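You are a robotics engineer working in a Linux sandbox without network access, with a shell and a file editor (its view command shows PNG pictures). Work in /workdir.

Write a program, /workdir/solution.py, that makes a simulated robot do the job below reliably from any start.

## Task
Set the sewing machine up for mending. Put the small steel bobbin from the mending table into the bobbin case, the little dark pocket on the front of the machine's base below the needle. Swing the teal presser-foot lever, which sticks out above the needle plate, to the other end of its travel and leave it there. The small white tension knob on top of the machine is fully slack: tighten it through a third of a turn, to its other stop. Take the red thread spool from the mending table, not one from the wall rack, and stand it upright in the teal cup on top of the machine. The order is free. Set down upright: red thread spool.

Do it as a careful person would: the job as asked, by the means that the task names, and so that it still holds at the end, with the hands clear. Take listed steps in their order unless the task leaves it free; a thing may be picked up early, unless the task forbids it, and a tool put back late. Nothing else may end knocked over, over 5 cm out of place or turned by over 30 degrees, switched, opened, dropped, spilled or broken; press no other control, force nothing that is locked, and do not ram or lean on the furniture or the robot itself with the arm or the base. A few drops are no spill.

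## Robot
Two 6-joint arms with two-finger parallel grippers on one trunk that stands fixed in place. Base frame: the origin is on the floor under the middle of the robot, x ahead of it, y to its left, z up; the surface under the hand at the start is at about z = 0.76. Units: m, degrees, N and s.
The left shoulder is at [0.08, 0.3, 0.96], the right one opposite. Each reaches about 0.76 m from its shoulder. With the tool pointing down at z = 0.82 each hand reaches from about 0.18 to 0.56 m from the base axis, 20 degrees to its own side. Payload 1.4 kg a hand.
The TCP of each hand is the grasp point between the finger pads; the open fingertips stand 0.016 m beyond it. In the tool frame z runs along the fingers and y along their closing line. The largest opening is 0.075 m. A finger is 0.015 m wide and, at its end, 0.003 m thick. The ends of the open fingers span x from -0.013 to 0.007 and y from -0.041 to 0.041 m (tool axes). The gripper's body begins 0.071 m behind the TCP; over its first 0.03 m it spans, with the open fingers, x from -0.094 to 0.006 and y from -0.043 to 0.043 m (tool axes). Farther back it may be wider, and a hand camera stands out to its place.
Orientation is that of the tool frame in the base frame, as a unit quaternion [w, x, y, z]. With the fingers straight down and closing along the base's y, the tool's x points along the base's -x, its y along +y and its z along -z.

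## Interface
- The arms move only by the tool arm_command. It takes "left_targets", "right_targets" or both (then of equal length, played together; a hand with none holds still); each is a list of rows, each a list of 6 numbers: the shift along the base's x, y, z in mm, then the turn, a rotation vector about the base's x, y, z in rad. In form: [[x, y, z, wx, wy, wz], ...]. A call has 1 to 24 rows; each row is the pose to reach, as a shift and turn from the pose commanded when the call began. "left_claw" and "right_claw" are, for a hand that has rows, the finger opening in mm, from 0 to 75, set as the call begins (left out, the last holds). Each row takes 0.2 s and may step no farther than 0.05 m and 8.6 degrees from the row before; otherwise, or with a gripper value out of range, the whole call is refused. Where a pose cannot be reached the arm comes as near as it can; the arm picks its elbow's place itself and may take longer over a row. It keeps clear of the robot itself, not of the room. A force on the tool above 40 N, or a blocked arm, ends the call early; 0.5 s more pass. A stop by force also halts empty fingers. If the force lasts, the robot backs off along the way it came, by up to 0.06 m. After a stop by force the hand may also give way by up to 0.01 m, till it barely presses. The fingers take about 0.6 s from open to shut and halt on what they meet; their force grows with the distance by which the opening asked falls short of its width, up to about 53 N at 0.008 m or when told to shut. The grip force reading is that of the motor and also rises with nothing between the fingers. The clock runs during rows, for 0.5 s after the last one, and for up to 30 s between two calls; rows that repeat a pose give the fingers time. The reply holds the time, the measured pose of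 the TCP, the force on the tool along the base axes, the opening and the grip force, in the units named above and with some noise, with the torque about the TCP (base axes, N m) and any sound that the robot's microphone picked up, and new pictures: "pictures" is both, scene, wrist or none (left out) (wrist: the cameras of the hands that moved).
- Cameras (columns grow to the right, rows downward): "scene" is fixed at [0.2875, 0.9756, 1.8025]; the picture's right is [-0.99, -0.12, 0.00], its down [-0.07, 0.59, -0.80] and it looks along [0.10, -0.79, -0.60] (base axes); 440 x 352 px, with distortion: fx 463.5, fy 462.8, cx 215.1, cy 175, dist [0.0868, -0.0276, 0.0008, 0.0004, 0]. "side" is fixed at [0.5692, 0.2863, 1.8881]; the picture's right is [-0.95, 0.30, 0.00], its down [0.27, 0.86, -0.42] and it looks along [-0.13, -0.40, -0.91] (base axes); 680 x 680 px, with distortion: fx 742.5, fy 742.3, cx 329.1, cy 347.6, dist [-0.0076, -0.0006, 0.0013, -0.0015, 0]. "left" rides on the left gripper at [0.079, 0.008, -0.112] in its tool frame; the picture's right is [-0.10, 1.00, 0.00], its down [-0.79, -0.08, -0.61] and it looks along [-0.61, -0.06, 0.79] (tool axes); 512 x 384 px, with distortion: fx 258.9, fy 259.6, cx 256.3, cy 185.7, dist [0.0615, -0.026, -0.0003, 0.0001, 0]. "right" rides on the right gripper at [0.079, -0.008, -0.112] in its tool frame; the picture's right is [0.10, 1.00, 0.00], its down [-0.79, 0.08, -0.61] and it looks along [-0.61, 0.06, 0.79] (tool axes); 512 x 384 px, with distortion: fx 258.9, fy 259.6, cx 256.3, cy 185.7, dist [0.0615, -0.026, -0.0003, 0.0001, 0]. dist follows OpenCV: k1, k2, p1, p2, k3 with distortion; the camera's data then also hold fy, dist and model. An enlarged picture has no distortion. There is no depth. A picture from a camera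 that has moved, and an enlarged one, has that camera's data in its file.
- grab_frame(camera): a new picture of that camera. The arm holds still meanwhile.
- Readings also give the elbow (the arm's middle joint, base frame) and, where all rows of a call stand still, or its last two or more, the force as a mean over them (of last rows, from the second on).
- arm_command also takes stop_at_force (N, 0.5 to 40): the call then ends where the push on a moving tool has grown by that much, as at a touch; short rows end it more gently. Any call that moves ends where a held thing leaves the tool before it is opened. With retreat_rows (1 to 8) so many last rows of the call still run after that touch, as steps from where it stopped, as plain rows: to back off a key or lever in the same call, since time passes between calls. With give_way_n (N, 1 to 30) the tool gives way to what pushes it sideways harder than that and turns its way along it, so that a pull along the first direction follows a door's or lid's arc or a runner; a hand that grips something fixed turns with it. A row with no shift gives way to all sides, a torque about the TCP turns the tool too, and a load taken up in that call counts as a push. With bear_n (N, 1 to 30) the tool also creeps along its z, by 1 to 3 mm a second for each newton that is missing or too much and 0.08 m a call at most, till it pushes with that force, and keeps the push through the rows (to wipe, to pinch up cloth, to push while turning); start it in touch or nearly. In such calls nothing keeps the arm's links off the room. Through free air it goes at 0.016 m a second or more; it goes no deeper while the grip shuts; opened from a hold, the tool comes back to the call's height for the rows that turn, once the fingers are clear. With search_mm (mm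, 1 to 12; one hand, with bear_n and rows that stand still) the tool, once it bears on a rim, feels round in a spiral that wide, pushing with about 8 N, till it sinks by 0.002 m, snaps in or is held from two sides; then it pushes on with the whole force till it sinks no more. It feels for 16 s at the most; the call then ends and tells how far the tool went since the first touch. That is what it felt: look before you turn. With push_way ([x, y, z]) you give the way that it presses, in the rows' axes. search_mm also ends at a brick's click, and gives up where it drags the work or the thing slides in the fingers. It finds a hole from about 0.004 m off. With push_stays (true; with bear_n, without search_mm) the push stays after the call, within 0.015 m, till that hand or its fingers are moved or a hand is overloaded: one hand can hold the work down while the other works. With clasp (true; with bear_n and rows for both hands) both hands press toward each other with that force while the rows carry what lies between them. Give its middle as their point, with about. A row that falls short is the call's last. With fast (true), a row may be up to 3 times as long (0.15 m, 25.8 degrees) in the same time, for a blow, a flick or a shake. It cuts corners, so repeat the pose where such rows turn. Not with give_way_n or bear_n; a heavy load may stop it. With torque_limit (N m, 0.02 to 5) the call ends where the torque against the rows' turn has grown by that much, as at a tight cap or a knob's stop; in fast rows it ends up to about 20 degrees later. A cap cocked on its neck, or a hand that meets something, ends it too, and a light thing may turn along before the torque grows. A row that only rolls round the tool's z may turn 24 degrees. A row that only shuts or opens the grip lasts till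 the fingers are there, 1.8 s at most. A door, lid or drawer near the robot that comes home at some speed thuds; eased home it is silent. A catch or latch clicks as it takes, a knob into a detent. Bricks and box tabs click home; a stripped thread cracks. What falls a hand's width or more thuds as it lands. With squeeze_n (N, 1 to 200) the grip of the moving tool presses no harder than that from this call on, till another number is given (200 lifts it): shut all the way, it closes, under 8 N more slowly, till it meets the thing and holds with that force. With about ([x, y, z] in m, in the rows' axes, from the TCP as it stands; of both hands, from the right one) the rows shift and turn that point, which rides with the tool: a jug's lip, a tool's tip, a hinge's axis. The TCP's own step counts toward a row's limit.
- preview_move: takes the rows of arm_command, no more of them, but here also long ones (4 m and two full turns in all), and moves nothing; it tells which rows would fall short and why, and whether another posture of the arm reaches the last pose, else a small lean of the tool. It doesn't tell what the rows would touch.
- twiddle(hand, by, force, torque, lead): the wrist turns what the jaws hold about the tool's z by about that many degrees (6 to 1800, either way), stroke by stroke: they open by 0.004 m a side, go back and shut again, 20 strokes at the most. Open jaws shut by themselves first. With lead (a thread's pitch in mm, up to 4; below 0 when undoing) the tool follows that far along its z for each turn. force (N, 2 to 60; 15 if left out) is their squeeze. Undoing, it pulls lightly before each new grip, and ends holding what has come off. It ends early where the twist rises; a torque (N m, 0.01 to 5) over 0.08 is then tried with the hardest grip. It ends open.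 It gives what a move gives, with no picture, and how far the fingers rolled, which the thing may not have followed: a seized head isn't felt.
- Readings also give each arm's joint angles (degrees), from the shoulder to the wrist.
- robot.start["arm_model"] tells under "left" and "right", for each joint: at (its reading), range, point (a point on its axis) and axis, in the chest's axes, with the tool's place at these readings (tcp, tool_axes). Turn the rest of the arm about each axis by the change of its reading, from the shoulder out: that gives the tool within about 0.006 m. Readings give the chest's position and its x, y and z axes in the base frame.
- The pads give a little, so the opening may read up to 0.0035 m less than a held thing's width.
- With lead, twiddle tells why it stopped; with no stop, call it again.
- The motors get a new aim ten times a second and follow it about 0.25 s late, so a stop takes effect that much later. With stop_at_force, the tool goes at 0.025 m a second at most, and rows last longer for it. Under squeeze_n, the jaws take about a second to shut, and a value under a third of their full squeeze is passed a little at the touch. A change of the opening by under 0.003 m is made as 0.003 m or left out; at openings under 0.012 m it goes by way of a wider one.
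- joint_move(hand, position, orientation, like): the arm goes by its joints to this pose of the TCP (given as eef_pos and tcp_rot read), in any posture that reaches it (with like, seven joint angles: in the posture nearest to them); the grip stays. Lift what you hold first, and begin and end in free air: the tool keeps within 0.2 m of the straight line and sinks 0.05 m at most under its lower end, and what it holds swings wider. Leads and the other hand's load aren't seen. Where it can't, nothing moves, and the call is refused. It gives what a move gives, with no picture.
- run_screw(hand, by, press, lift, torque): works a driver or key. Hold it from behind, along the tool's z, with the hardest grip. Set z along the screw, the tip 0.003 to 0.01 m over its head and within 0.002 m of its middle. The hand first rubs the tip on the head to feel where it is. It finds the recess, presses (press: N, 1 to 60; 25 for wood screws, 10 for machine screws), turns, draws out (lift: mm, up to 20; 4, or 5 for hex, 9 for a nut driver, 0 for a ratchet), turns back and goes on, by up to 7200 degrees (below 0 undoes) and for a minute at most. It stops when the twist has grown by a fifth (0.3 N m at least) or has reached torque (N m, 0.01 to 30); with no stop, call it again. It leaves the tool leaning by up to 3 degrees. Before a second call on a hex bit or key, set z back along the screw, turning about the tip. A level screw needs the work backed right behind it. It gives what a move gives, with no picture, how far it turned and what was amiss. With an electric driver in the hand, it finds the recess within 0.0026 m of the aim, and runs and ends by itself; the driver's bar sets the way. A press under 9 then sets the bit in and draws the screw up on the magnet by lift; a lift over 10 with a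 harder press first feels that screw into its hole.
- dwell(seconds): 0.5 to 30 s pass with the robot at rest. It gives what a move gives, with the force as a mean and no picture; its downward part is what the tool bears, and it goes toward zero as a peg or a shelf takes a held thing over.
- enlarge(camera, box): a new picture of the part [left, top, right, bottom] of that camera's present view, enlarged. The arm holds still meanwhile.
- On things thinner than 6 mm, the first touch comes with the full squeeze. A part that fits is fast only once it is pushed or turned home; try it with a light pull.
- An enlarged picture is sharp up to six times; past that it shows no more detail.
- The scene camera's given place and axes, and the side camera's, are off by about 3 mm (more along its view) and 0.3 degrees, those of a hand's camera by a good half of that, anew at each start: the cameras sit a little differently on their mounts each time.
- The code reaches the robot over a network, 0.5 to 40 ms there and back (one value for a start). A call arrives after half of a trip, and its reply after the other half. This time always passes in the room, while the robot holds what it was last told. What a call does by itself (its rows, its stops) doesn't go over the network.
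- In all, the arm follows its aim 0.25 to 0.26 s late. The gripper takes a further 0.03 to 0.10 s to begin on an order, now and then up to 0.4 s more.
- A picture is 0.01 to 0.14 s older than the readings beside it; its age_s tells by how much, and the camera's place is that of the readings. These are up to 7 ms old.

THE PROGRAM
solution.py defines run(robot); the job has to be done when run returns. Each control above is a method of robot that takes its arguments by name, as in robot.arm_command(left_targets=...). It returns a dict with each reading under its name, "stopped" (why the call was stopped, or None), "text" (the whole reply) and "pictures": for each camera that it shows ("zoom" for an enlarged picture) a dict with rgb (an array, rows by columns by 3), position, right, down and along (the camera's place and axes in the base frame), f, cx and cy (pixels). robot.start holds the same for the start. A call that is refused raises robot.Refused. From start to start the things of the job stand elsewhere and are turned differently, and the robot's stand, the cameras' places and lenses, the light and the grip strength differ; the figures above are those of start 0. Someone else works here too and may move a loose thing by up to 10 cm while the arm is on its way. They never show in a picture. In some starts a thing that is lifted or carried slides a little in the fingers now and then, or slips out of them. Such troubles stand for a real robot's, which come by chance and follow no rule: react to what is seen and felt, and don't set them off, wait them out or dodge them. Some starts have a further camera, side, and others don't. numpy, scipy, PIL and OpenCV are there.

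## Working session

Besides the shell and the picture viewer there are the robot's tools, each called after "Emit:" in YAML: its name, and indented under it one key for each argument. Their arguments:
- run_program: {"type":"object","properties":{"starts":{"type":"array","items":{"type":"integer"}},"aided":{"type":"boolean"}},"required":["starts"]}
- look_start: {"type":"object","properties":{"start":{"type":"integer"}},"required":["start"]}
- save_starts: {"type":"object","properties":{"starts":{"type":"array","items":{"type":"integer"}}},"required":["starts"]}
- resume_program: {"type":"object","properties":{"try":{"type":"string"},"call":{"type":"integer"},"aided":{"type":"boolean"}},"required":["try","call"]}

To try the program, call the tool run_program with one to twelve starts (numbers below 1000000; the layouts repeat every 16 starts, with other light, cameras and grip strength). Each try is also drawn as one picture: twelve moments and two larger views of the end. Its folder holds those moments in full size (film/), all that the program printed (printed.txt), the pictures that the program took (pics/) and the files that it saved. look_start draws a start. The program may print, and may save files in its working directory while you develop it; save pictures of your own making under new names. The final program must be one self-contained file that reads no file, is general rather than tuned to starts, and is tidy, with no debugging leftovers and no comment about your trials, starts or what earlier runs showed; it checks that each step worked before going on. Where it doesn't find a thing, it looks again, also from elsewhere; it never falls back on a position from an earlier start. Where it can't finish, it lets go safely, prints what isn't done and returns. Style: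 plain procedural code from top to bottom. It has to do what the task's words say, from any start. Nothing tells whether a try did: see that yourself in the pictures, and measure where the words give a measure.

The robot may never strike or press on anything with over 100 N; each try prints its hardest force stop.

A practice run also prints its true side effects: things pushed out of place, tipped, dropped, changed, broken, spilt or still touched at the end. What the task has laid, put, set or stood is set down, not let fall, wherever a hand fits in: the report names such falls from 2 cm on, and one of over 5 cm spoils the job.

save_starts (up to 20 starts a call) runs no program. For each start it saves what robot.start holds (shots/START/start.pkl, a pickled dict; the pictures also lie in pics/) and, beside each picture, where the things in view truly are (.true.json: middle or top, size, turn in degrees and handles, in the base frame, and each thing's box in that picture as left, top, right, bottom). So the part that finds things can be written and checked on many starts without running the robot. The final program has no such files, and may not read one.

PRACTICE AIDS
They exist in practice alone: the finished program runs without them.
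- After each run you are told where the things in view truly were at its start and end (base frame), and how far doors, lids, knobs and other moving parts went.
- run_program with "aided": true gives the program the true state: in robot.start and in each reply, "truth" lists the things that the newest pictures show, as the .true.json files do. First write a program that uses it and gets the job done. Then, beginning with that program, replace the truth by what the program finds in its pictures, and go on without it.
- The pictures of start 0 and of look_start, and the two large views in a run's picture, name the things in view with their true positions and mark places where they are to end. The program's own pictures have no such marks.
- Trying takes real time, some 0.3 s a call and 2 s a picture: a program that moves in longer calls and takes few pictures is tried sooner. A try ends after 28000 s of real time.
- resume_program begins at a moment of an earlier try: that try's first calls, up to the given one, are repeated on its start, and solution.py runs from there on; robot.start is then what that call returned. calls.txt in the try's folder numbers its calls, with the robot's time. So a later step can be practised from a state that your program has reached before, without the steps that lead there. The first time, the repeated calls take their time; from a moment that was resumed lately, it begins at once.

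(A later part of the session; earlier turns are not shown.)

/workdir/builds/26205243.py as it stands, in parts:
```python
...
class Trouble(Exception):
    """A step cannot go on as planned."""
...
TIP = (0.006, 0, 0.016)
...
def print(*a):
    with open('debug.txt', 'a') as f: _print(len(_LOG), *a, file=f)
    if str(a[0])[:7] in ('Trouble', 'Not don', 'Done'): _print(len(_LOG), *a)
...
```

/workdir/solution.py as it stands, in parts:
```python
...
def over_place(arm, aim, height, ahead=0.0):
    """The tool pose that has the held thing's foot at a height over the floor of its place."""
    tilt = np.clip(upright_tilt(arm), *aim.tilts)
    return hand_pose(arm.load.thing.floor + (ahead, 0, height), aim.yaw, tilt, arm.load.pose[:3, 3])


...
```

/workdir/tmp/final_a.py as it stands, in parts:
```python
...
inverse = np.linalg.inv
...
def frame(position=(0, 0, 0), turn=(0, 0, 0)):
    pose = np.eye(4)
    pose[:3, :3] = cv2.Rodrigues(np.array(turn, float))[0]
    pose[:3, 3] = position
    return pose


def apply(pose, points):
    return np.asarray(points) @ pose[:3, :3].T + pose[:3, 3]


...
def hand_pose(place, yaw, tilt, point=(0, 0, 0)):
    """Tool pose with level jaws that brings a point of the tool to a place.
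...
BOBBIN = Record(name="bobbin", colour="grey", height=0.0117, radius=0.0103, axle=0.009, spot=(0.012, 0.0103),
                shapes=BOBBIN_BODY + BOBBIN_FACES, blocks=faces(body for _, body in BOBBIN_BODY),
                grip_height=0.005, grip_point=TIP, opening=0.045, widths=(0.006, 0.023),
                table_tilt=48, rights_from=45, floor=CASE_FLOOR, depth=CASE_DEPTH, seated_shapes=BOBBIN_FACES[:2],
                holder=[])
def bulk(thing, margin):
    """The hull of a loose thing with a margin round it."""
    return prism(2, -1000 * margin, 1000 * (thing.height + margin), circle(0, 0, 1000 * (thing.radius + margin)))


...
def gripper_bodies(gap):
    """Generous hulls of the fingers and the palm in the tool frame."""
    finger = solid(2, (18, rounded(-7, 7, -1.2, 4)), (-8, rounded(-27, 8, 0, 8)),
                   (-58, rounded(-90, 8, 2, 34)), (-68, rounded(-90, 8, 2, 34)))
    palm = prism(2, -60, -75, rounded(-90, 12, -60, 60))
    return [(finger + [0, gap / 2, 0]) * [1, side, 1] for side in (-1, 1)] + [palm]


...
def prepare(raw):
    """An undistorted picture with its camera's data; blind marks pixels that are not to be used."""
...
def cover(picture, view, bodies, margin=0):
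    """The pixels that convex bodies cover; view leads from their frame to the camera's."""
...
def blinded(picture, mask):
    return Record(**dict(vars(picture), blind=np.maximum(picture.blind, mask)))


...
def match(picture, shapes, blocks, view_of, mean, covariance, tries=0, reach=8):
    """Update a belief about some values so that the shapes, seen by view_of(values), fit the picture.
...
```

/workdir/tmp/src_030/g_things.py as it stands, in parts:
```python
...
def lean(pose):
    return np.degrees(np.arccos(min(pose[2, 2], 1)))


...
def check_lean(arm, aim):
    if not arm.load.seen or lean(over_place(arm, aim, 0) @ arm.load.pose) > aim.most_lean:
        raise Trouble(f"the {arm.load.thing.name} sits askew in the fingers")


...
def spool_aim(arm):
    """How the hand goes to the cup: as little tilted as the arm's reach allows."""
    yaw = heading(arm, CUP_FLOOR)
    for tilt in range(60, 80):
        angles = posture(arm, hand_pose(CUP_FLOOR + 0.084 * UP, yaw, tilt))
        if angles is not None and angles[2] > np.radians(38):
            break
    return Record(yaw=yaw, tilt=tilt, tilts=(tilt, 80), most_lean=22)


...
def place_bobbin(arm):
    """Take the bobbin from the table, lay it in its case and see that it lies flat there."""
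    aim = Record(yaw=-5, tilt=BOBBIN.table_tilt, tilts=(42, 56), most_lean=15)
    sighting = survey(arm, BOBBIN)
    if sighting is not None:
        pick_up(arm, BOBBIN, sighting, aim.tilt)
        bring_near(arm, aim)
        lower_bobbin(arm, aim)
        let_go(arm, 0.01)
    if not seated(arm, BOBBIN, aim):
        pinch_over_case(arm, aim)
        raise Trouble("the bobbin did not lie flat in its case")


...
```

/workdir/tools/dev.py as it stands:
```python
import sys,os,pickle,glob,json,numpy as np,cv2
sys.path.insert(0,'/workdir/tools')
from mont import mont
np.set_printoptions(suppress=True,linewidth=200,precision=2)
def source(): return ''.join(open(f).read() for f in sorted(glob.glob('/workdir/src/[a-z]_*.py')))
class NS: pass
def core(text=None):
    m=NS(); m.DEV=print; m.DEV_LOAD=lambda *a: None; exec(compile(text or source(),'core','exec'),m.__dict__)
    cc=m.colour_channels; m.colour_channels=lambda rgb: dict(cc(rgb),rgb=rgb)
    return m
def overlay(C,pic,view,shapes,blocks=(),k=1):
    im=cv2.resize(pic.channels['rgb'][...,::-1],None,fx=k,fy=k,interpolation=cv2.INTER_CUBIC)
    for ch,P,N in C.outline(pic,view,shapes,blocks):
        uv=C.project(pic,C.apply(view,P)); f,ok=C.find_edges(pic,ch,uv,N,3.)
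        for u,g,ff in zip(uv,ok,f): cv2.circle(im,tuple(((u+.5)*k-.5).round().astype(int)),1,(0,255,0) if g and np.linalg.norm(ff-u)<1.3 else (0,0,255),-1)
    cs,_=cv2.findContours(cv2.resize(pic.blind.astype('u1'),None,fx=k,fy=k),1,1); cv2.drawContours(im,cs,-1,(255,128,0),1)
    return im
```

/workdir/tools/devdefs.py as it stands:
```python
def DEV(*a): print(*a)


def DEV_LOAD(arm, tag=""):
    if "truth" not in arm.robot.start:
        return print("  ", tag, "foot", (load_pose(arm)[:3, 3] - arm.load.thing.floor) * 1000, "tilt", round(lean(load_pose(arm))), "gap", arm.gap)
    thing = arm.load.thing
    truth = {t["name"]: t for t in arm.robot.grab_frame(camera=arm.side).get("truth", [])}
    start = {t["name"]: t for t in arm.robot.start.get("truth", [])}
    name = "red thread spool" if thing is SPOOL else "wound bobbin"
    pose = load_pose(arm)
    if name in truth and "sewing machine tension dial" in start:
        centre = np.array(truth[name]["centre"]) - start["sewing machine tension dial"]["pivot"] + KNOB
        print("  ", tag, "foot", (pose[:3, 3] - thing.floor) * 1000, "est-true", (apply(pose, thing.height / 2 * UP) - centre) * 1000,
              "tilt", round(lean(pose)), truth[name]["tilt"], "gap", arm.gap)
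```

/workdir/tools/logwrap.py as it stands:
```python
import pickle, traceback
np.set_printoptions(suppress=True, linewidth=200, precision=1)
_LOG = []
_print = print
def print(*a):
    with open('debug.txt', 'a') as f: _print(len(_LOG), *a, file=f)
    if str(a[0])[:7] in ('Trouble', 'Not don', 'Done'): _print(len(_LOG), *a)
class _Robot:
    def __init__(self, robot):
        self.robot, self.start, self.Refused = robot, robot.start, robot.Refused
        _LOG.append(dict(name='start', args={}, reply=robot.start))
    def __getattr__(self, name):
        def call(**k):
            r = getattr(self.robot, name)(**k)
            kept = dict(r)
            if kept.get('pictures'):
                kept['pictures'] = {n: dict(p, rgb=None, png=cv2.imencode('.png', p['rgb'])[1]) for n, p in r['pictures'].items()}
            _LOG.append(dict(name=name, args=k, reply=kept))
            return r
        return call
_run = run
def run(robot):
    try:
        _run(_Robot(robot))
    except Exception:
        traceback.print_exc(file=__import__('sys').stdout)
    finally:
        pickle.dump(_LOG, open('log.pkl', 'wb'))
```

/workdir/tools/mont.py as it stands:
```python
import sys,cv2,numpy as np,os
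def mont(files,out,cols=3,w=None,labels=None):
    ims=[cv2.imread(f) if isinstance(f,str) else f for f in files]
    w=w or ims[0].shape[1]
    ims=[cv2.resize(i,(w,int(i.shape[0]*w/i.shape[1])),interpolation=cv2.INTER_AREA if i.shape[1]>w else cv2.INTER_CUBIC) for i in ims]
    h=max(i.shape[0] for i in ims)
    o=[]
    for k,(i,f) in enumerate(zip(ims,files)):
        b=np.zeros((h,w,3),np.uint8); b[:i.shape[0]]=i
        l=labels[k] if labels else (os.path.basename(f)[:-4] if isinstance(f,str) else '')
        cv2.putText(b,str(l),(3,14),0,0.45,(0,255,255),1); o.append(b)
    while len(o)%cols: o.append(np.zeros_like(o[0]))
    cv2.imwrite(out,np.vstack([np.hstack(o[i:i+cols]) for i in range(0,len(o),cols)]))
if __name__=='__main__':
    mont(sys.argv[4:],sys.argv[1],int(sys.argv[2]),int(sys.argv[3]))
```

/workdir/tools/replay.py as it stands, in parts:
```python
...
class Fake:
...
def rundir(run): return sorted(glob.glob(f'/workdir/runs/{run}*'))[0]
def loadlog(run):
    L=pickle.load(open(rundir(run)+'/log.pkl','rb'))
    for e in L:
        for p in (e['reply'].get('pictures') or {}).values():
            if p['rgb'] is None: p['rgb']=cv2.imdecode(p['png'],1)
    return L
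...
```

View /workdir/runs/031_start81932/film.png

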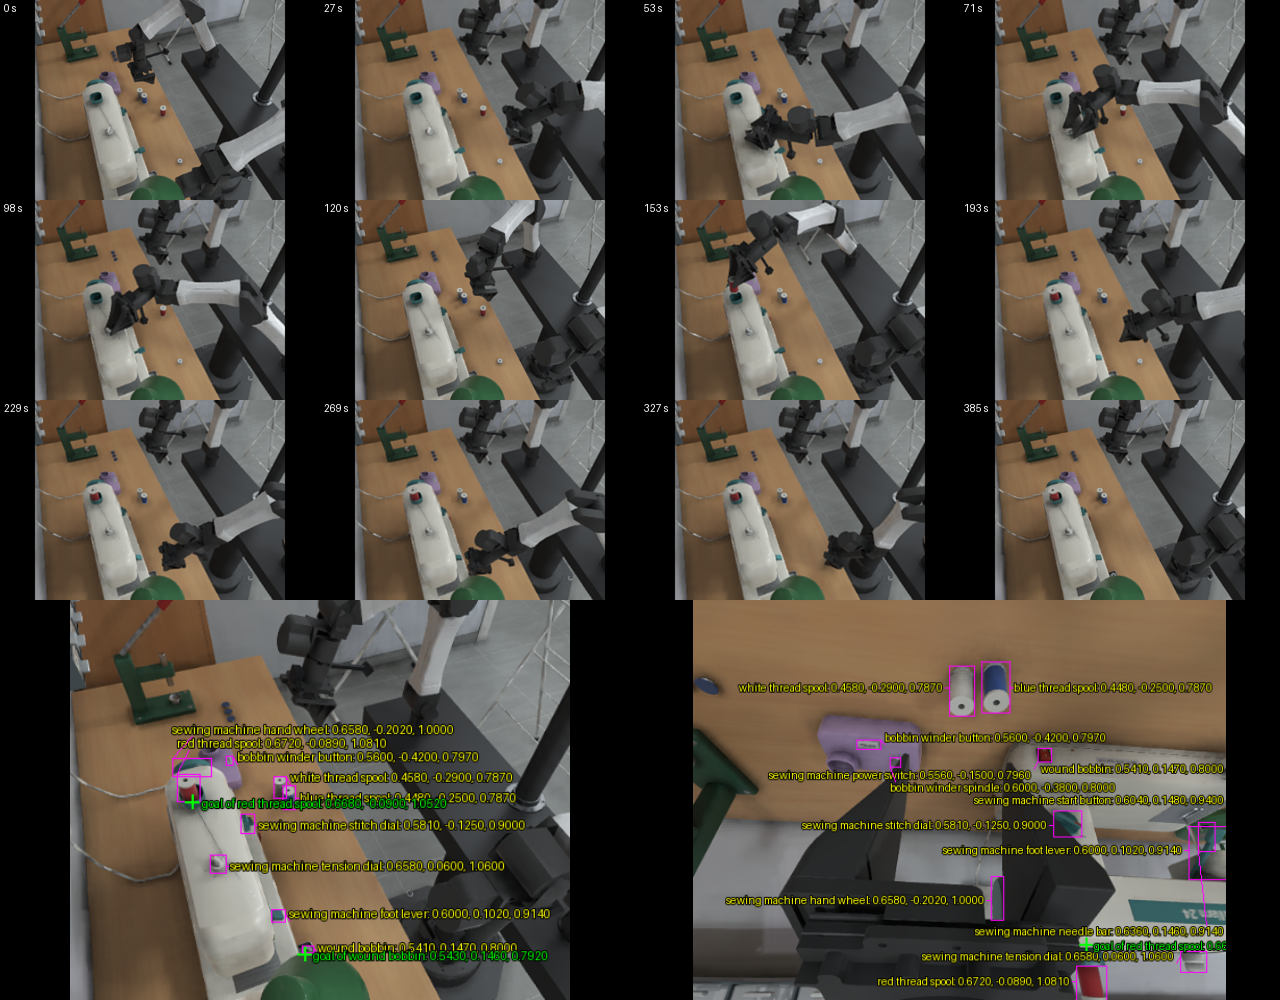

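```bash
cd /workdir && cat runs/031_start81932/pics/198_left.json; ls runs/031_start81932/pics | head -12; cat > tools/t50.py <<'E'
import sys, json, numpy as np, cv2
sys.path.insert(0,'/workdir')
import importlib.util
spec=importlib.util.spec_from_file_location('S','/workdir/tmp/final_a.py'); S=importlib.util.module_from_spec(spec); spec.loader.exec_module(S)
from PIL import Image
np.set_printoptions(precision=1,suppress=True,linewidth=200)
d=sys.argv[1]+'/pics/'
def load(n):
    j=json.load(open(d+n+'.json')); j['rgb']=np.array(Image.open(d+n+'.png').convert('RGB')); return S.prepare(j), j['rgb']
machine=S.frame((0.648,0.0,0.758))
outs=[]
for k in map(int,sys.argv[2:]):
    p,_=load(f'{k}_left'); z,rgb=load(f'{k+1}_zoom')
    # gripper mask from the nominal mount
    mount=S.frame((0.079,0.008,-0.112)); 
    R=np.c_[[-0.10,1.0,0],[-0.79,-0.08,-0.61],[-0.61,-0.06,0.79]]; mount[:3,:3]=S.Rotation.from_matrix(R).as_matrix()
    bob=S.hand_pose((0,0,0.005),0,48,S.TIP); load_pose=S.inverse(bob)
    mask=lambda pic: S.blinded(pic,S.cover(pic,S.inverse(mount),S.gripper_bodies(0.017)+[S.apply(load_pose,S.bulk(S.BOBBIN,0.004))],1))
    cam0=S.inverse(machine)@p.pose
    view_of=lambda v: S.inverse(cam0@S.frame(v[:3],v[3:]))
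    fit=S.match(mask(p),S.MACHINE,S.MACHINE_BLOCKS,view_of,np.zeros(6),np.diag([.012]*3+[.05]*3)**2,25000)
    fit2=S.match(mask(z),S.MACHINE,S.MACHINE_BLOCKS,view_of,fit.values,fit.covariance,0)
    view=view_of(fit2.values)
    bview=S.inverse(mount)@load_pose
    fb=S.match(z,S.BOBBIN.shapes,S.BOBBIN.blocks,lambda v:bview@S.frame(v[:3],v[3:]),np.zeros(6),np.diag([.005,.002,.005,.04,.1,.01])**2,20000,6)
    bp=S.inverse(view)@bview@S.frame(fb.values[:3],fb.values[3:])
    print(k,'cam',1000*S.inverse(view)[:3,3],'read',1000*cam0[:3,3],fit.hits,round(fit.share,2),fit2.hits,round(fit2.share,2),'load',1000*fb.values[:3],np.degrees(fb.values[3:]),fb.hits,round(fb.share,2),'foot',1000*(bp[:3,3]-S.CASE_FLOOR))
E
timeout 500 python3 tools/t50.py runs/031_start81932 184 188 192 195 198 209 213 216 227 231 235 245 292 295 298 301 311
```

```text
{"position": [0.4125, 0.1686, 0.8508], "right": [0.1488, 0.9864, 0.0689], "down": [0.1414, -0.0902, 0.9859], "along": [0.9787, -0.1369, -0.1529], "f": 258.9, "cx": 256.3, "cy": 185.7, "fy": 259.6, "dist": [0.0615, -0.026, -0.0003, 0.0001, 0], "model": "radial", "age_s": 0.031}000_left.json
000_left.png
000_right.json
000_right.png
000_scene.json
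000_scene.png
000_side.json
000_side.png
001_side.json
001_side.png
006_left.json
006_left.png
184 cam [-355.4  187.3   65.9] read [-351.6  190.2   56.5] 86 0.67 36 0.56 load [-6.3 -0.  -1.1] [-0.5 -0.4  0. ] 175 0.85 foot [-133.3  -30.1   -8.2]
188 cam [-320.7  170.8  112. ] read [-315.1  174.   112.4] 152 0.85 128 0.65 load [ 4.2  0.6 11.2] [-0.1  5.4  0. ] 109 0.53 foot [-69.    4.   51.2]
192 cam [-291.1  170.5  109.6] read [-285.   174.5  110. ] 167 0.86 109 0.56 load [-6.2 -0.1 -1.1] [-0.5 -0.4  0. ] 179 0.87 foot [-49.8   4.   37.6]
195 cam [-244.3  167.4  103.6] read [-235.6  170.5  102.5] 146 0.76 68 0.41 load [-6.3 -0.1 -1.1] [-0.5 -0.5  0. ] 182 0.89 foot [-3.2  0.3 31.6]
198 cam [-242.6  168.2   94.2] read [-235.5  168.6   92.8] 149 0.84 54 0.39 load [-6.4 -0.1 -1.1] [-0.5 -0.5  0. ] 176 0.86 foot [-1.6  1.3 22.1]
209 cam [-243.1  168.1   93.2] read [-234.6  170.4   91.5] 148 0.84 75 0.55 load [-1.3 -0.5  8.5] [-0.5  6.3  0. ] 139 0.65 foot [ 3.3  0.4 31.7]
213 cam [-242.   167.5  101.6] read [-235.3  171.2  101.3] 148 0.77 86 0.52 load [ 7.1 -0.5 10.3] [-0.2  5.3  0. ] 92 0.47 foot [12.4 -0.4 39.9]
216 cam [-240.8  167.9   94.8] read [-233.6  169.7   93.4] 152 0.8 66 0.4 load [ 1.7 -0.5  6.4] [-0.2  7.   0. ] 137 0.66 foot [ 8.4 -0.7 31.3]
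227 cam [-241.7  166.5   93.1] read [-233.3  169.2   91.3] 153 0.8 82 0.47 load [ 4.  -0.5  5.9] [-0.5  7.   0. ] 142 0.69 foot [10.4 -1.  30.8]
231 cam [-242.8  166.3  101.7] read [-234.3  169.3  100.7] 146 0.76 74 0.44 load [10.1 -0.2 10.1] [0.3 5.6 0. ] 106 0.54 foot [14.6 -2.8 40.5]
235 cam [-241.   167.8   94.8] read [-233.4  170.6   93.4] 152 0.8 62 0.37 load [-1.5 -0.5  7.2] [-0.3  6.8  0. ] 153 0.72 foot [ 5.  -0.4 31.7]
245 cam [-242.3  167.    92.7] read [-233.5  169.5   90.9] 150 0.79 89 0.52 load [ 0.7 -0.6  6.6] [-0.7  7.3  0. ] 153 0.73 foot [ 6.4 -0.7 31.3]
292 cam [-325.8  170.3  108.4] read [-320.4  173.4  108.6] 150 0.84 111 0.62 load [-1.5  0.1  0.1] [0.5 0.1 0. ] 161 0.8 foot [-80.    2.   37.4]
295 cam [-295.2  170.3  108.7] read [-289.3  173.9  108.9] 159 0.85 85 0.56 load [-1.4  0.1  0.1] [0.5 0.  0. ] 162 0.8 foot [-48.8   2.8  39.4]
298 cam [-247.2  166.9  100.1] read [-240.6  170.6   99.6] 146 0.78 81 0.49 load [ 7.   0.3 11. ] [-0.   5.3  0. ] 114 0.56 foot [ 7.6 -0.3 41.1]
301 cam [-248.2  168.5   91.6] read [-238.8  170.2   90.3] 148 0.85 77 0.67 load [ 5.2 -0.5  9. ] [-0.2  5.8  0. ] 127 0.61 foot [ 4.4 -1.1 31.3]
311 cam [-248.6  167.2   79.9] read [-240.7  171.7   78.7] 124 0.83 149 0.87 load [ 0.4 -0.2 -2.9] [ 0.1 -0.3  0. ] 140 0.69 foot [-0.8  0.7  5.8]
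```

```bash
cd /workdir && d=runs/031_start81932/pics; python3 tools/mont.py tmp/m.png 3 420 $d/176_zoom.png $d/180_zoom.png $d/185_zoom.png $d/277_zoom.png $d/280_zoom.png $d/289_zoom.png; for n in 176 180 185 277 280 289; do cat $d/${n}_zoom.json; echo; done; sed -n 138,160p runs/031_start81932/calls.txt | tr '\n' ';'; grep -h "load fit" -B0 -A1 runs/0[23]*/debug.txt | grep -B1 "lifted foot.*gap 0.01" | grep "load fit" | awk '{$1="";print}' | cut -c1-80 | sort -k3 | awk '{print}' | head -80
```

```text
{"position": [0.2664, 0.2053, 0.8298], "right": [0.5103, 0.8592, 0.0374], "down": [0.1187, -0.1134, 0.9864], "along": [0.8518, -0.4989, -0.1599], "f": 1291.6, "cx": 259.9, "cy": 552.9, "age_s": 0.017}
{"position": [0.2946, 0.1913, 0.7941], "right": [0.5116, 0.8576, 0.052], "down": [0.1012, -0.1202, 0.9876], "along": [0.8533, -0.5, -0.1483], "f": 1072.5, "cx": 269.5, "cy": 340.5, "age_s": 0.02}
{"position": [0.2964, 0.1902, 0.8145], "right": [0.5233, 0.8508, 0.0478], "down": [0.0929, -0.1128, 0.9893], "along": [0.8471, -0.5131, -0.1381], "f": 1055.9, "cx": 269.3, "cy": 392.5, "age_s": 0.032}
{"position": [0.2557, 0.2392, 0.8297], "right": [0.6747, 0.7377, 0.0244], "down": [0.0946, -0.1193, 0.9884], "along": [0.732, -0.6646, -0.1502], "f": 1291.6, "cx": 284.5, "cy": 557.7, "age_s": 0.041}
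{"position": [0.2772, 0.2187, 0.7942], "right": [0.675, 0.7375, 0.0253], "down": [0.0947, -0.1204, 0.9882], "along": [0.7317, -0.6646, -0.1511], "f": 1081.0, "cx": 255.0, "cy": 331.1, "age_s": 0.024}
{"position": [0.28, 0.2207, 0.816], "right": [0.6743, 0.7379, 0.0289], "down": [0.0849, -0.1162, 0.9896], "along": [0.7335, -0.6648, -0.141], "f": 1081.0, "cx": 271.6, "cy": 380.8, "age_s": 0.042}
138 205.0 s arm_command;139 205.1 s grab_frame;140 205.2 s enlarge;141 206.0 s grab_frame;142 206.1 s grab_frame;143 209.2 s arm_command;144 211.8 s arm_command;145 211.8 s grab_frame;146 211.9 s enlarge;147 214.5 s arm_command;148 214.5 s grab_frame;149 214.6 s enlarge;150 216.9 s arm_command;151 216.9 s grab_frame;152 217.0 s enlarge;153 218.6 s arm_command;154 221.7 s arm_command;155 223.5 s arm_command;156 223.5 s grab_frame;157 223.6 s enlarge;158 225.3 s arm_command;159 227.2 s arm_command;160 227.3 s grab_frame; load fit [ 0. 1.2 0.5 -0.2 -0.1 0.2] 193 0.96 1.3
 load fit [ 0.1 -0.2 -0.5 0.3 -0. -0.3] 184 0.9 0.7
 load fit [ 0.1 0.1 0.3 -0. 0.1 0.1] 194 0.94 0.2
 load fit [ 0.1 0.4 0.7 0.1 -0.3 -0.1] 177 0.88 0.7
 load fit [ 0.4 -0.2 -1. -0.4 0.5 0.5] 184 0.9 1.1
 load fit [ 0.4 0.1 -1.1 -0.5 -0.3 0.6] 171 0.83 1.2
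 load fit [ 0.5 -0. 0.7 0.1 -1.1 -0.2] 181 0.88 1.2
 load fit [ 0.5 0.1 0.3 0.1 -0.2 -0.1] 197 0.97 0.5
 load fit [ 0.5 0.4 1. -0.1 -0.1 0.1] 191 0.94 0.9
 load fit [ 0.5 0.7 0.8 -0. 0.2 -0. ] 186 0.91 1.0
 load fit [ 1.1 -0.1 -0.8 0. -0.2 -0. ] 176 0.85 0.9
 load fit [-0. 0.1 0. -0.4 -0.4 0.5] 184 0.91 0.8
 load fit [-0.1 0. -1.3 -0.4 -1.6 0.5] 173 0.84 1.8
 load fit [-0.1 0.7 -0. 0.3 -1. -0.4] 174 0.85 1.3
 load fit [-0.1 0.9 0.3 -0.1 -0.2 0.2] 195 0.96 1.0
 load fit [-0.1 1. 0.6 -0.5 -0.4 0.6] 195 0.96 1.5
 load fit [-0.2 0.4 -0.3 -0.4 1.4 0.4] 174 0.86 1.5
 load fit [-0.4 -0.2 0.5 -0.1 0. 0.1] 189 0.94 0.5
 load fit [-0.4 0.4 0.2 -0. -0.2 0.1] 184 0.91 0.5
 load fit [-0.6 -0. -0.3 -0.8 -0.9 0.9] 181 0.89 1.7
 load fit [-0.6 -0.2 0.3 -0.1 -0.2 0.1] 179 0.89 0.5
 load fit [-0.6 0.4 0.1 -0.2 -0.1 0.2] 174 0.86 0.7
 load fit [-0.6 0.5 -0.3 0. 0. -0. ] 184 0.91 0.6
 load fit [-0.7 0.3 0.1 -0.2 -0.4 0.3] 184 0.91 0.8
 load fit [-0.8 0.8 -0.1 -0.8 1.3 0.9] 181 0.89 2.0
 load fit [-0.8 0.8 0.7 -0. -0.2 0.1] 190 0.94 1.1
 load fit [-0.9 -0.3 -1.7 -0. -1.6 -0. ] 185 0.9 2.0
 load fit [-0.9 0.3 0.4 -0.1 -0.3 0.1] 178 0.88 0.8
 load fit [-0.9 0.4 -0.4 -0.1 -0.3 0.1] 196 0.97 0.8
 load fit [-0.9 0.7 0.8 -0. -0.1 0. ] 196 0.97 1.0
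 load fit [-1.1 -0. 0.2 -0.7 2.4 0.8] 172 0.86 2.5
 load fit [-1.1 -0.1 0.5 -0.3 -0.1 0.3] 192 0.95 1.0
 load fit [-1.1 0.2 0.1 -0.3 -0.3 0.4] 182 0.9 1.0
 load fit [-1.1 0.4 -0.7 -0. -0.2 0. ] 187 0.92 1.0
 load fit [-1.1 0.7 0.1 -0.5 -1.2 0.5] 183 0.91 1.7
 load fit [-1.2 -0.2 0.5 0.6 -0.3 -0.6] 163 0.81 1.4
 load fit [-1.2 0.4 -0.2 -0. -0.4 0. ] 195 0.97 1.0
 load fit [-1.4 -0.1 -0.2 0.3 0.1 -0.3] 175 0.87 1.1
 load fit [-1.4 -0.6 1.1 0.3 0.2 -0.3] 174 0.87 1.4
 load fit [-1.4 0.4 1. 0. -0.3 -0.1] 195 0.98 1.2
 load fit [-1.5 0.5 -0.4 1. -0.3 -1.1] 194 0.96 2.1
 load fit [-1.6 0.8 0.7 0.4 -0.3 -0.4] 165 0.82 1.6
 load fit [-2.1 0.5 -0.2 0.1 0.9 -0.1] 178 0.89 1.7
 load fit wide [ 0.7 0.1 -3.2 0.7 5.1 -0.9] 165 0.81 1.6
 load fit wide [-0.8 0.3 -2.5 -0.8 6.1 1. ] 183 0.91 1.8
 load fit wide [-1.1 -0.4 -0.7 0.1 -2.6 -0.1] 160 0.77 0.5
 load fit wide [-1.3 0.2 0. 0.3 -0.5 -0.4] 130 0.64 0.7
 load fit wide [-1.5 -0.2 0.7 0.3 -0.9 -0.4] 139 0.7 0.7
 load fit wide [-2.4 0.3 -1.2 -0.2 -2.3 0.2] 146 0.72 0.8
 load fit wide [-3.3 0.4 4.4 -0.2 -0.5 0.3] 194 0.98 1.2
 load fit wide [-6.2 0.9 6.7 0.7 0.1 -0.8] 162 0.84 2.4
```

View /workdir/tmp/m.png

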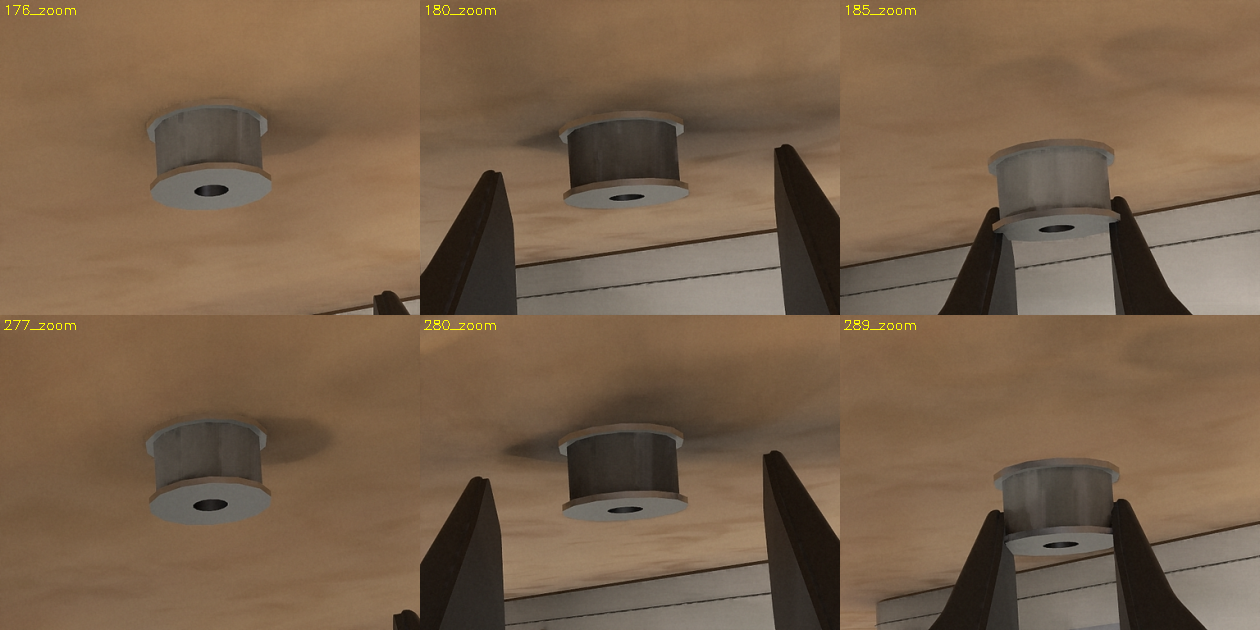

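```bash
cd /workdir && ls runs/032_start81932/pics | grep left.json | tr '\n' ' '; for n in 172 175 177 178 179 180 184 187; do f=runs/032_start81932/pics/${n}_left.json; [ -f $f ] && (echo -n "$n "; cut -c1-150 $f; echo); done; for n in 172 175 179 184 273 276 279 288; do f=runs/031_start81932/pics/${n}_left.json; [ -f $f ] && (echo -n "$n "; cut -c1-150 $f; echo); done; cat > tools/t51.py <<'E'
import sys, json, numpy as np, cv2
exec(open('/workdir/tools/t50.py').read().split("machine=S.frame")[0])
for k in map(int,sys.argv[2:]):
    z,rgb=load(f'{k+1}_zoom')
    mount=S.frame((0.079,0.008,-0.112)); 
    R=np.c_[[-0.10,1.0,0],[-0.79,-0.08,-0.61],[-0.61,-0.06,0.79]]; mount[:3,:3]=S.Rotation.from_matrix(R).as_matrix()
    bob=S.hand_pose((0,0,0.005),0,48,S.TIP); load_pose=S.inverse(bob)
    bview=S.inverse(mount)@load_pose
    best=None
    for dx in (-.006,-.003,0,.003):
        fb=S.match(z,S.BOBBIN.shapes,S.BOBBIN.blocks,lambda v:bview@S.frame(v[:3],v[3:]),np.r_[dx,np.zeros(5)],np.diag([.003,.002,.002,.03,.03,.01])**2,8000,6)
        if best is None or fb.share>best.share: best=fb
    print(k,'load',1000*best.values[:3],np.degrees(best.values[3:]),best.hits,round(best.share,2))
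E
timeout 300 python3 tools/t51.py runs/031_start81932 179 184 279 288; timeout 300 python3 tools/t51.py runs/032_start81932 177 180 184
```

```text
000_left.json 006_left.json 008_left.json 021_left.json 023_left.json 028_left.json 042_left.json 045_left.json 050_left.json 063_left.json 066_left.json 071_left.json 145_left.json 154_left.json 163_left.json 169_left.json 172_left.json 176_left.json 180_left.json 184_left.json 187_left.json 191_left.json 194_left.json 197_left.json 202_left.json 213_left.json 172 {"position": [0.2674, 0.2041, 0.8294], "right": [0.5088, 0.8597, 0.0451], "down": [0.1098, -0.1168, 0.987], "along": [0.8539, -0.4973, -0.1538], "f": 

180 {"position": [0.2963, 0.1917, 0.8145], "right": [0.5171, 0.8545, 0.0506], "down": [0.1046, -0.1216, 0.987], "along": [0.8496, -0.505, -0.1522], "f": 2

184 {"position": [0.3307, 0.1739, 0.8663], "right": [0.1616, 0.9846, 0.0667], "down": [0.14, -0.0898, 0.9861], "along": [0.9769, -0.15, -0.1523], "f": 258

187 {"position": [0.361, 0.1739, 0.8671], "right": [0.151, 0.9858, 0.0739], "down": [0.1314, -0.0941, 0.9869], "along": [0.9797, -0.1394, -0.1438], "f": 2

172 {"position": [0.2514, 0.2131, 0.8808], "right": [0.5181, 0.8539, 0.05], "down": [0.1012, -0.1192, 0.9877], "along": [0.8493, -0.5067, -0.1481], "f": 2

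175 {"position": [0.2664, 0.2053, 0.8298], "right": [0.5103, 0.8592, 0.0374], "down": [0.1187, -0.1134, 0.9864], "along": [0.8518, -0.4989, -0.1599], "f":

179 {"position": [0.2946, 0.1913, 0.7941], "right": [0.5116, 0.8576, 0.052], "down": [0.1012, -0.1202, 0.9876], "along": [0.8533, -0.5, -0.1483], "f": 258

184 {"position": [0.2964, 0.1902, 0.8145], "right": [0.5232, 0.8508, 0.0478], "down": [0.093, -0.1128, 0.9893], "along": [0.8471, -0.5131, -0.1382], "f": 

273 {"position": [0.2405, 0.2508, 0.8817], "right": [0.6698, 0.742, 0.0278], "down": [0.084, -0.1128, 0.99], "along": [0.7378, -0.6608, -0.1379], "f": 258

276 {"position": [0.2557, 0.2392, 0.8297], "right": [0.6747, 0.7377, 0.0244], "down": [0.0946, -0.1193, 0.9884], "along": [0.732, -0.6645, -0.1502], "f": 

279 {"position": [0.2772, 0.2187, 0.7942], "right": [0.675, 0.7374, 0.0253], "down": [0.0947, -0.1204, 0.9882], "along": [0.7317, -0.6646, -0.1511], "f": 

288 {"position": [0.28, 0.2207, 0.816], "right": [0.6743, 0.7379, 0.0289], "down": [0.0849, -0.1162, 0.9896], "along": [0.7335, -0.6648, -0.141], "f": 258

179 load [-1.  -2.1 -0.2] [-0.  -0.2  0. ] 202 1.0
184 load [-5.7 -0.1 -1.3] [-0.4 -0.5  0. ] 175 0.85
279 load [-0.7 -0.3  0.9] [ 0.5 -0.6 -0. ] 202 1.0
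288 load [-1.   0.1  0. ] [0.5 0.  0. ] 172 0.85Traceback (most recent call last):
  File "/workdir/tools/t51.py", line 4, in <module>
    z,rgb=load(f'{k+1}_zoom')
          ~~~~^^^^^^^^^^^^^^^
  File "<string>", line 9, in load
FileNotFoundError: [Errno 2] No such file or directory: 'runs/032_start81932/pics/178_zoom.json'
```

```bash
cd /workdir && cat tools/replay.py | head -60; cat tools/build.py; grep -n "check_lean" -r src; ls runs/*/log.pkl | tail -40 | tr '\n' ' '
```

```text
from dev import *
import io,contextlib
class End(Exception): pass
class Fake:
    class Refused(Exception): pass
    def __init__(s,L): s.L=L; s.i=0; s.start=L[0]['reply']
    def __getattr__(s,name):
        def call(**k):
            s.i+=1
            if s.i>=len(s.L) or s.L[s.i]['name']!=name: raise End('%d %s'%(s.i,name))
            return s.L[s.i]['reply']
        return call
def rundir(run): return sorted(glob.glob(f'/workdir/runs/{run}*'))[0]
def loadlog(run):
    L=pickle.load(open(rundir(run)+'/log.pkl','rb'))
    for e in L:
        for p in (e['reply'].get('pictures') or {}).values():
            if p['rgb'] is None: p['rgb']=cv2.imdecode(p['png'],1)
    return L
def replay(run,text=None,quiet=True):
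    L=loadlog(run); d=rundir(run)
    if text is None:
        f=d+'/solution.py' if os.path.exists(d+'/solution.py') else '/workdir/builds/'+L[0].get('build','last')+'.py'
        text=open(f).read().split('import pickle, traceback')[0]
    C=core(text); F=Fake(L); M=[]; m0=C.match
    def match(picture,shapes,blocks,view_of,mean,cov,*a,**k):
        r=m0(picture,shapes,blocks,view_of,mean,cov,*a,**k)
        M.append(C.Record(call=F.i,who=sys._getframe(1).f_code.co_name,picture=picture,shapes=shapes,blocks=blocks,view=view_of(r.values),view0=view_of(mean),fit=r,mean=mean,cov=cov,a=a,views=(view_of(r.values),C.twists(view_of,r.values)))); return r
    C.match=match; out=io.StringIO()
    with contextlib.redirect_stdout(out):
        try: C.run(F)
        except End as e: print('END',e)
    if not quiet: print(out.getvalue())
    return C,L,M
def show(C,M,cols=4,w=470,out='/workdir/tmp/m.png',flip=True):
    ims=[overlay(C,m.picture,m.view,m.shapes,m.blocks) for m in M]
    mont([i[::-1,::-1].copy() if flip else i for i in ims],out,cols,w,['%d %s h%d s%.2f'%(m.call,m.who,m.fit.hits,m.fit.share) for m in M])
def pics(L,calls,cols=4,w=470,out='/workdir/tmp/m.png'):
    ims=[];lab=[]
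    for i in calls:
        for n,p in (L[i]['reply'].get('pictures') or {}).items():
            cam=L[i]['args'].get('camera',n); im=p['rgb'][...,::-1]
            ims.append((im[::-1,::-1] if cam in('left','right') else im).copy()); lab.append('%d %s'%(i,cam))
    mont(ims,out,cols,w,lab)
import sys; sys.path.insert(0,'/workdir/tools')
from dev import source
s=source()
args=sys.argv[1:]
if args and args[0]=='final':
    import re; s=re.sub(r'(?m)^ *DEV.*\n','',s); assert 'DEV' not in s
else:
    s+='\n\n'+open('/workdir/tools/devdefs.py').read()
    for a in args:
        if a!='log': s+='\n\n'+open(a).read()
    s+='\n\n'+open('/workdir/tools/logwrap.py').read()
import time; b=time.strftime('%d%H%M%S'); s=s.replace("name='start',","name='start', build='%s',"%b); open('/workdir/builds/%s.py'%b,'w').write(s)
open('/workdir/solution.py','w').write(s); compile(s,'solution.py','exec'); print(len(s.splitlines()),'lines')
src/g_things.py:168:def check_lean(arm, aim):
src/g_things.py:175:    check_lean(arm, aim)
src/g_things.py:188:        check_lean(arm, aim)
runs/020_start12/log.pkl runs/020_start2/log.pkl runs/020_start4/log.pkl runs/021_start10/log.pkl runs/021_start12/log.pkl runs/021_start2/log.pkl runs/021_start4/log.pkl runs/022_start100/log.pkl runs/022_start101/log.pkl runs/022_start102/log.pkl runs/022_start103/log.pkl runs/022_start104/log.pkl runs/022_start105/log.pkl runs/022_start106/log.pkl runs/022_start107/log.pkl runs/022_start108/log.pkl runs/022_start109/log.pkl runs/022_start110/log.pkl runs/022_start111/log.pkl runs/027_start111/log.pkl runs/027_start20/log.pkl runs/027_start31/log.pkl runs/027_start337/log.pkl runs/028_start300/log.pkl runs/028_start301/log.pkl runs/028_start302/log.pkl runs/028_start303/log.pkl runs/028_start304/log.pkl runs/028_start305/log.pkl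 runs/028_start306/log.pkl runs/028_start307/log.pkl runs/030_start308/log.pkl runs/030_start309/log.pkl runs/030_start310/log.pkl runs/030_start311/log.pkl runs/030_start312/log.pkl runs/030_start313/log.pkl runs/030_start314/log.pkl runs/030_start315/log.pkl runs/032_start81932/log.pkl 
```

```bash
cd /workdir/tools && cat > t52.py <<'E'
import sys
from replay import *
run=sys.argv[1]
L=loadlog(run); d=rundir(run)
f=d+'/solution.py' if os.path.exists(d+'/solution.py') else '/workdir/builds/'+L[0].get('build','last')+'.py'
text=open(f).read().split('import pickle, traceback')[0]
C=core(text); F=Fake(L); c0=C.check_lean; rows=[]
def check(arm,aim):
    pose=C.over_place(arm,aim,0)
    rows.append((arm.load.thing.name,round(1000*(C.apply(pose,C.TIP)[0]-arm.load.thing.floor[0]),1),round(1000*(C.apply(pose,C.TIP)[2]-arm.load.thing.floor[2]),1)))
    c0(arm,aim)
C.check_lean=check
with contextlib.redirect_stdout(io.StringIO()):
    try: C.run(F)
    except End as e: rows.append(('END',str(e)))
print(run,[r[1:] for r in rows if r[0]!='red spool'],[r[1] for r in rows if r[0]=='red spool'])
E
time (for r in 027_start111 027_start20 027_start31 027_start337 032_start81932 022_start100 022_start101 022_start102 022_start103 022_start104 022_start105 022_start106 022_start107 022_start108 022_start109 022_start110; do echo $r; done | OMP_NUM_THREADS=1 timeout 560 xargs -P2 -n1 python3 t52.py 2>&1 | sed 's/np.float64//g' | cut -c1-220)
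```

```text
027_start20 [((-1.3), (2.9)), ((-1.4), (3.4)), ((-1.1), (2.8)), ((-1.3), (3.5)), ((-1.0), (3.7))] [(4.3), (4.7), (4.7)]
027_start111 [((0.4), (4.2)), ((0.9), (4.1)), ((1.2), (4.2))] [(0.0), (-0.2), (-0.2)]
027_start337 [((0.2), (5.0)), ((0.2), (5.4)), ((0.5), (5.2))] [(7.6), (7.7), (7.9)]
027_start31 [((3.0), (6.7)), ((3.6), (6.1)), ((4.1), (6.3))] [(0.3), (0.7), (0.8)]
032_start81932 [((2.5), (6.5)), ((2.6), (6.3)), ((2.3), (6.1))] [(5.1), (5.1), (5.2)]
022_start100 [((-1.1), (4.3)), ((-1.0), (4.6)), ((-0.9), (4.6))] [(3.1), (4.0), (4.2)]
022_start101 [((-0.5), (5.1)), ((-1.4), (5.1)), ((-1.4), (5.5))] [(8.7), (9.4), (9.4)]
022_start102 [((2.5), (6.2)), ((3.1), (6.5)), ((2.8), (6.6))] [(5.7), (5.9), (5.9)]
022_start103 [((-0.6), (5.6)), ((-0.6), (5.6)), ((-0.4), (6.1))] [(10.1), (13.3), (13.8)]
022_start104 [((0.0), (4.1)), ((-0.0), (4.7)), ((-0.1), (4.3))] [(9.5), (9.5), (9.8)]
022_start105 [((1.8), (6.3)), ((5.8), (6.3)), ((5.9), (5.8))] [(2.7), (2.6), (2.6)]
022_start106 [((4.5), (6.7)), ((4.4), (7.2)), ((4.6), (7.1))] [(4.4), (4.8), (4.9)]
022_start107 [((0.8), (4.5)), ((0.7), (4.5)), ((1.0), (4.5))] [(8.1), (8.3), (8.4)]
022_start108 [((1.9), (5.4)), ((2.1), (5.3)), ((2.4), (5.3))] [(3.3), (1.9), (1.5)]
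022_start110 [((1.7), (6.6)), ((1.4), (6.5)), ((1.5), (6.5))] [(8.4), (8.6), (8.8)]
022_start109 [((0.3), (4.3)), ((0.5), (4.0)), ((0.5), (4.1))] [(3.8), (3.8), (4.4)]
real	2m33.637s
user	4m55.542s
sys	0m3.493s
```

```bash
cd /workdir && cp -r src tmp/src_032 && python3 - <<'E'
p='src/g_things.py'; s=open(p).read()
old='''def check_lean(arm, aim):
    if not arm.load.seen or lean(over_place(arm, aim, 0) @ arm.load.pose) > aim.most_lean:
        raise Trouble(f"the {arm.load.thing.name} sits askew in the fingers")
'''
new='''def check_hold(arm, aim):
    """Over its place the held thing has to be about upright, with the finger tips not too far beyond it."""
    pose = over_place(arm, aim, 0)
    beyond = apply(pose, TIP)[0] - arm.load.thing.floor[0]
    if not arm.load.seen or lean(pose @ arm.load.pose) > aim.most_lean or beyond > aim.room_beyond:
        raise Trouble(f"the {arm.load.thing.name} sits badly in the fingers")
'''
assert old in s
s=s.replace(old,new).replace('check_lean(','check_hold(')
s=s.replace('tilts=(tilt, 80), most_lean=22)','tilts=(tilt, 80), most_lean=22, room_beyond=np.inf)')
s=s.replace('tilts=(42, 56), most_lean=15)','tilts=(42, 56), most_lean=15, room_beyond=0.0065)')
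open(p,'w').write(s)
E
diff -r src tmp/src_032; cat > exp/deep.py <<'E'
_pick_up = pick_up
_deep = [True]
def pick_up(arm, thing, sighting, tilt):
    if thing is BOBBIN and _deep:
        _deep.clear()
        BOBBIN.grip_point = tuple(np.array(TIP) + 0.007 * np.array([np.cos(np.radians(48)), 0, -np.sin(np.radians(48))]))
        BOBBIN.grip_height = 0.003
    try:
        _pick_up(arm, thing, sighting, tilt)
    finally:
        BOBBIN.grip_point, BOBBIN.grip_height = TIP, 0.005
E
python3 tools/build.py exp/deep.py
```

```text
diff -r src/g_things.py tmp/src_032/g_things.py
168,173c168,170
< def check_hold(arm, aim):
<     """Over its place the held thing has to be about upright, with the finger tips not too far beyond it."""
<     pose = over_place(arm, aim, 0)
<     beyond = apply(pose, TIP)[0] - arm.load.thing.floor[0]
<     if not arm.load.seen or lean(pose @ arm.load.pose) > aim.most_lean or beyond > aim.room_beyond:
<         raise Trouble(f"the {arm.load.thing.name} sits badly in the fingers")
---
> def check_lean(arm, aim):
>     if not arm.load.seen or lean(over_place(arm, aim, 0) @ arm.load.pose) > aim.most_lean:
>         raise Trouble(f"the {arm.load.thing.name} sits askew in the fingers")
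178c175
<     check_hold(arm, aim)
---
>     check_lean(arm, aim)
191c188
<         check_hold(arm, aim)
---
>         check_lean(arm, aim)
221c218
<     return Record(yaw=yaw, tilt=tilt, tilts=(tilt, 80), most_lean=22, room_beyond=np.inf)
---
>     return Record(yaw=yaw, tilt=tilt, tilts=(tilt, 80), most_lean=22)
283c280
<     aim = Record(yaw=-5, tilt=BOBBIN.table_tilt, tilts=(42, 56), most_lean=15, room_beyond=0.0065)
---
>     aim = Record(yaw=-5, tilt=BOBBIN.table_tilt, tilts=(42, 56), most_lean=15)
1425 lines
```

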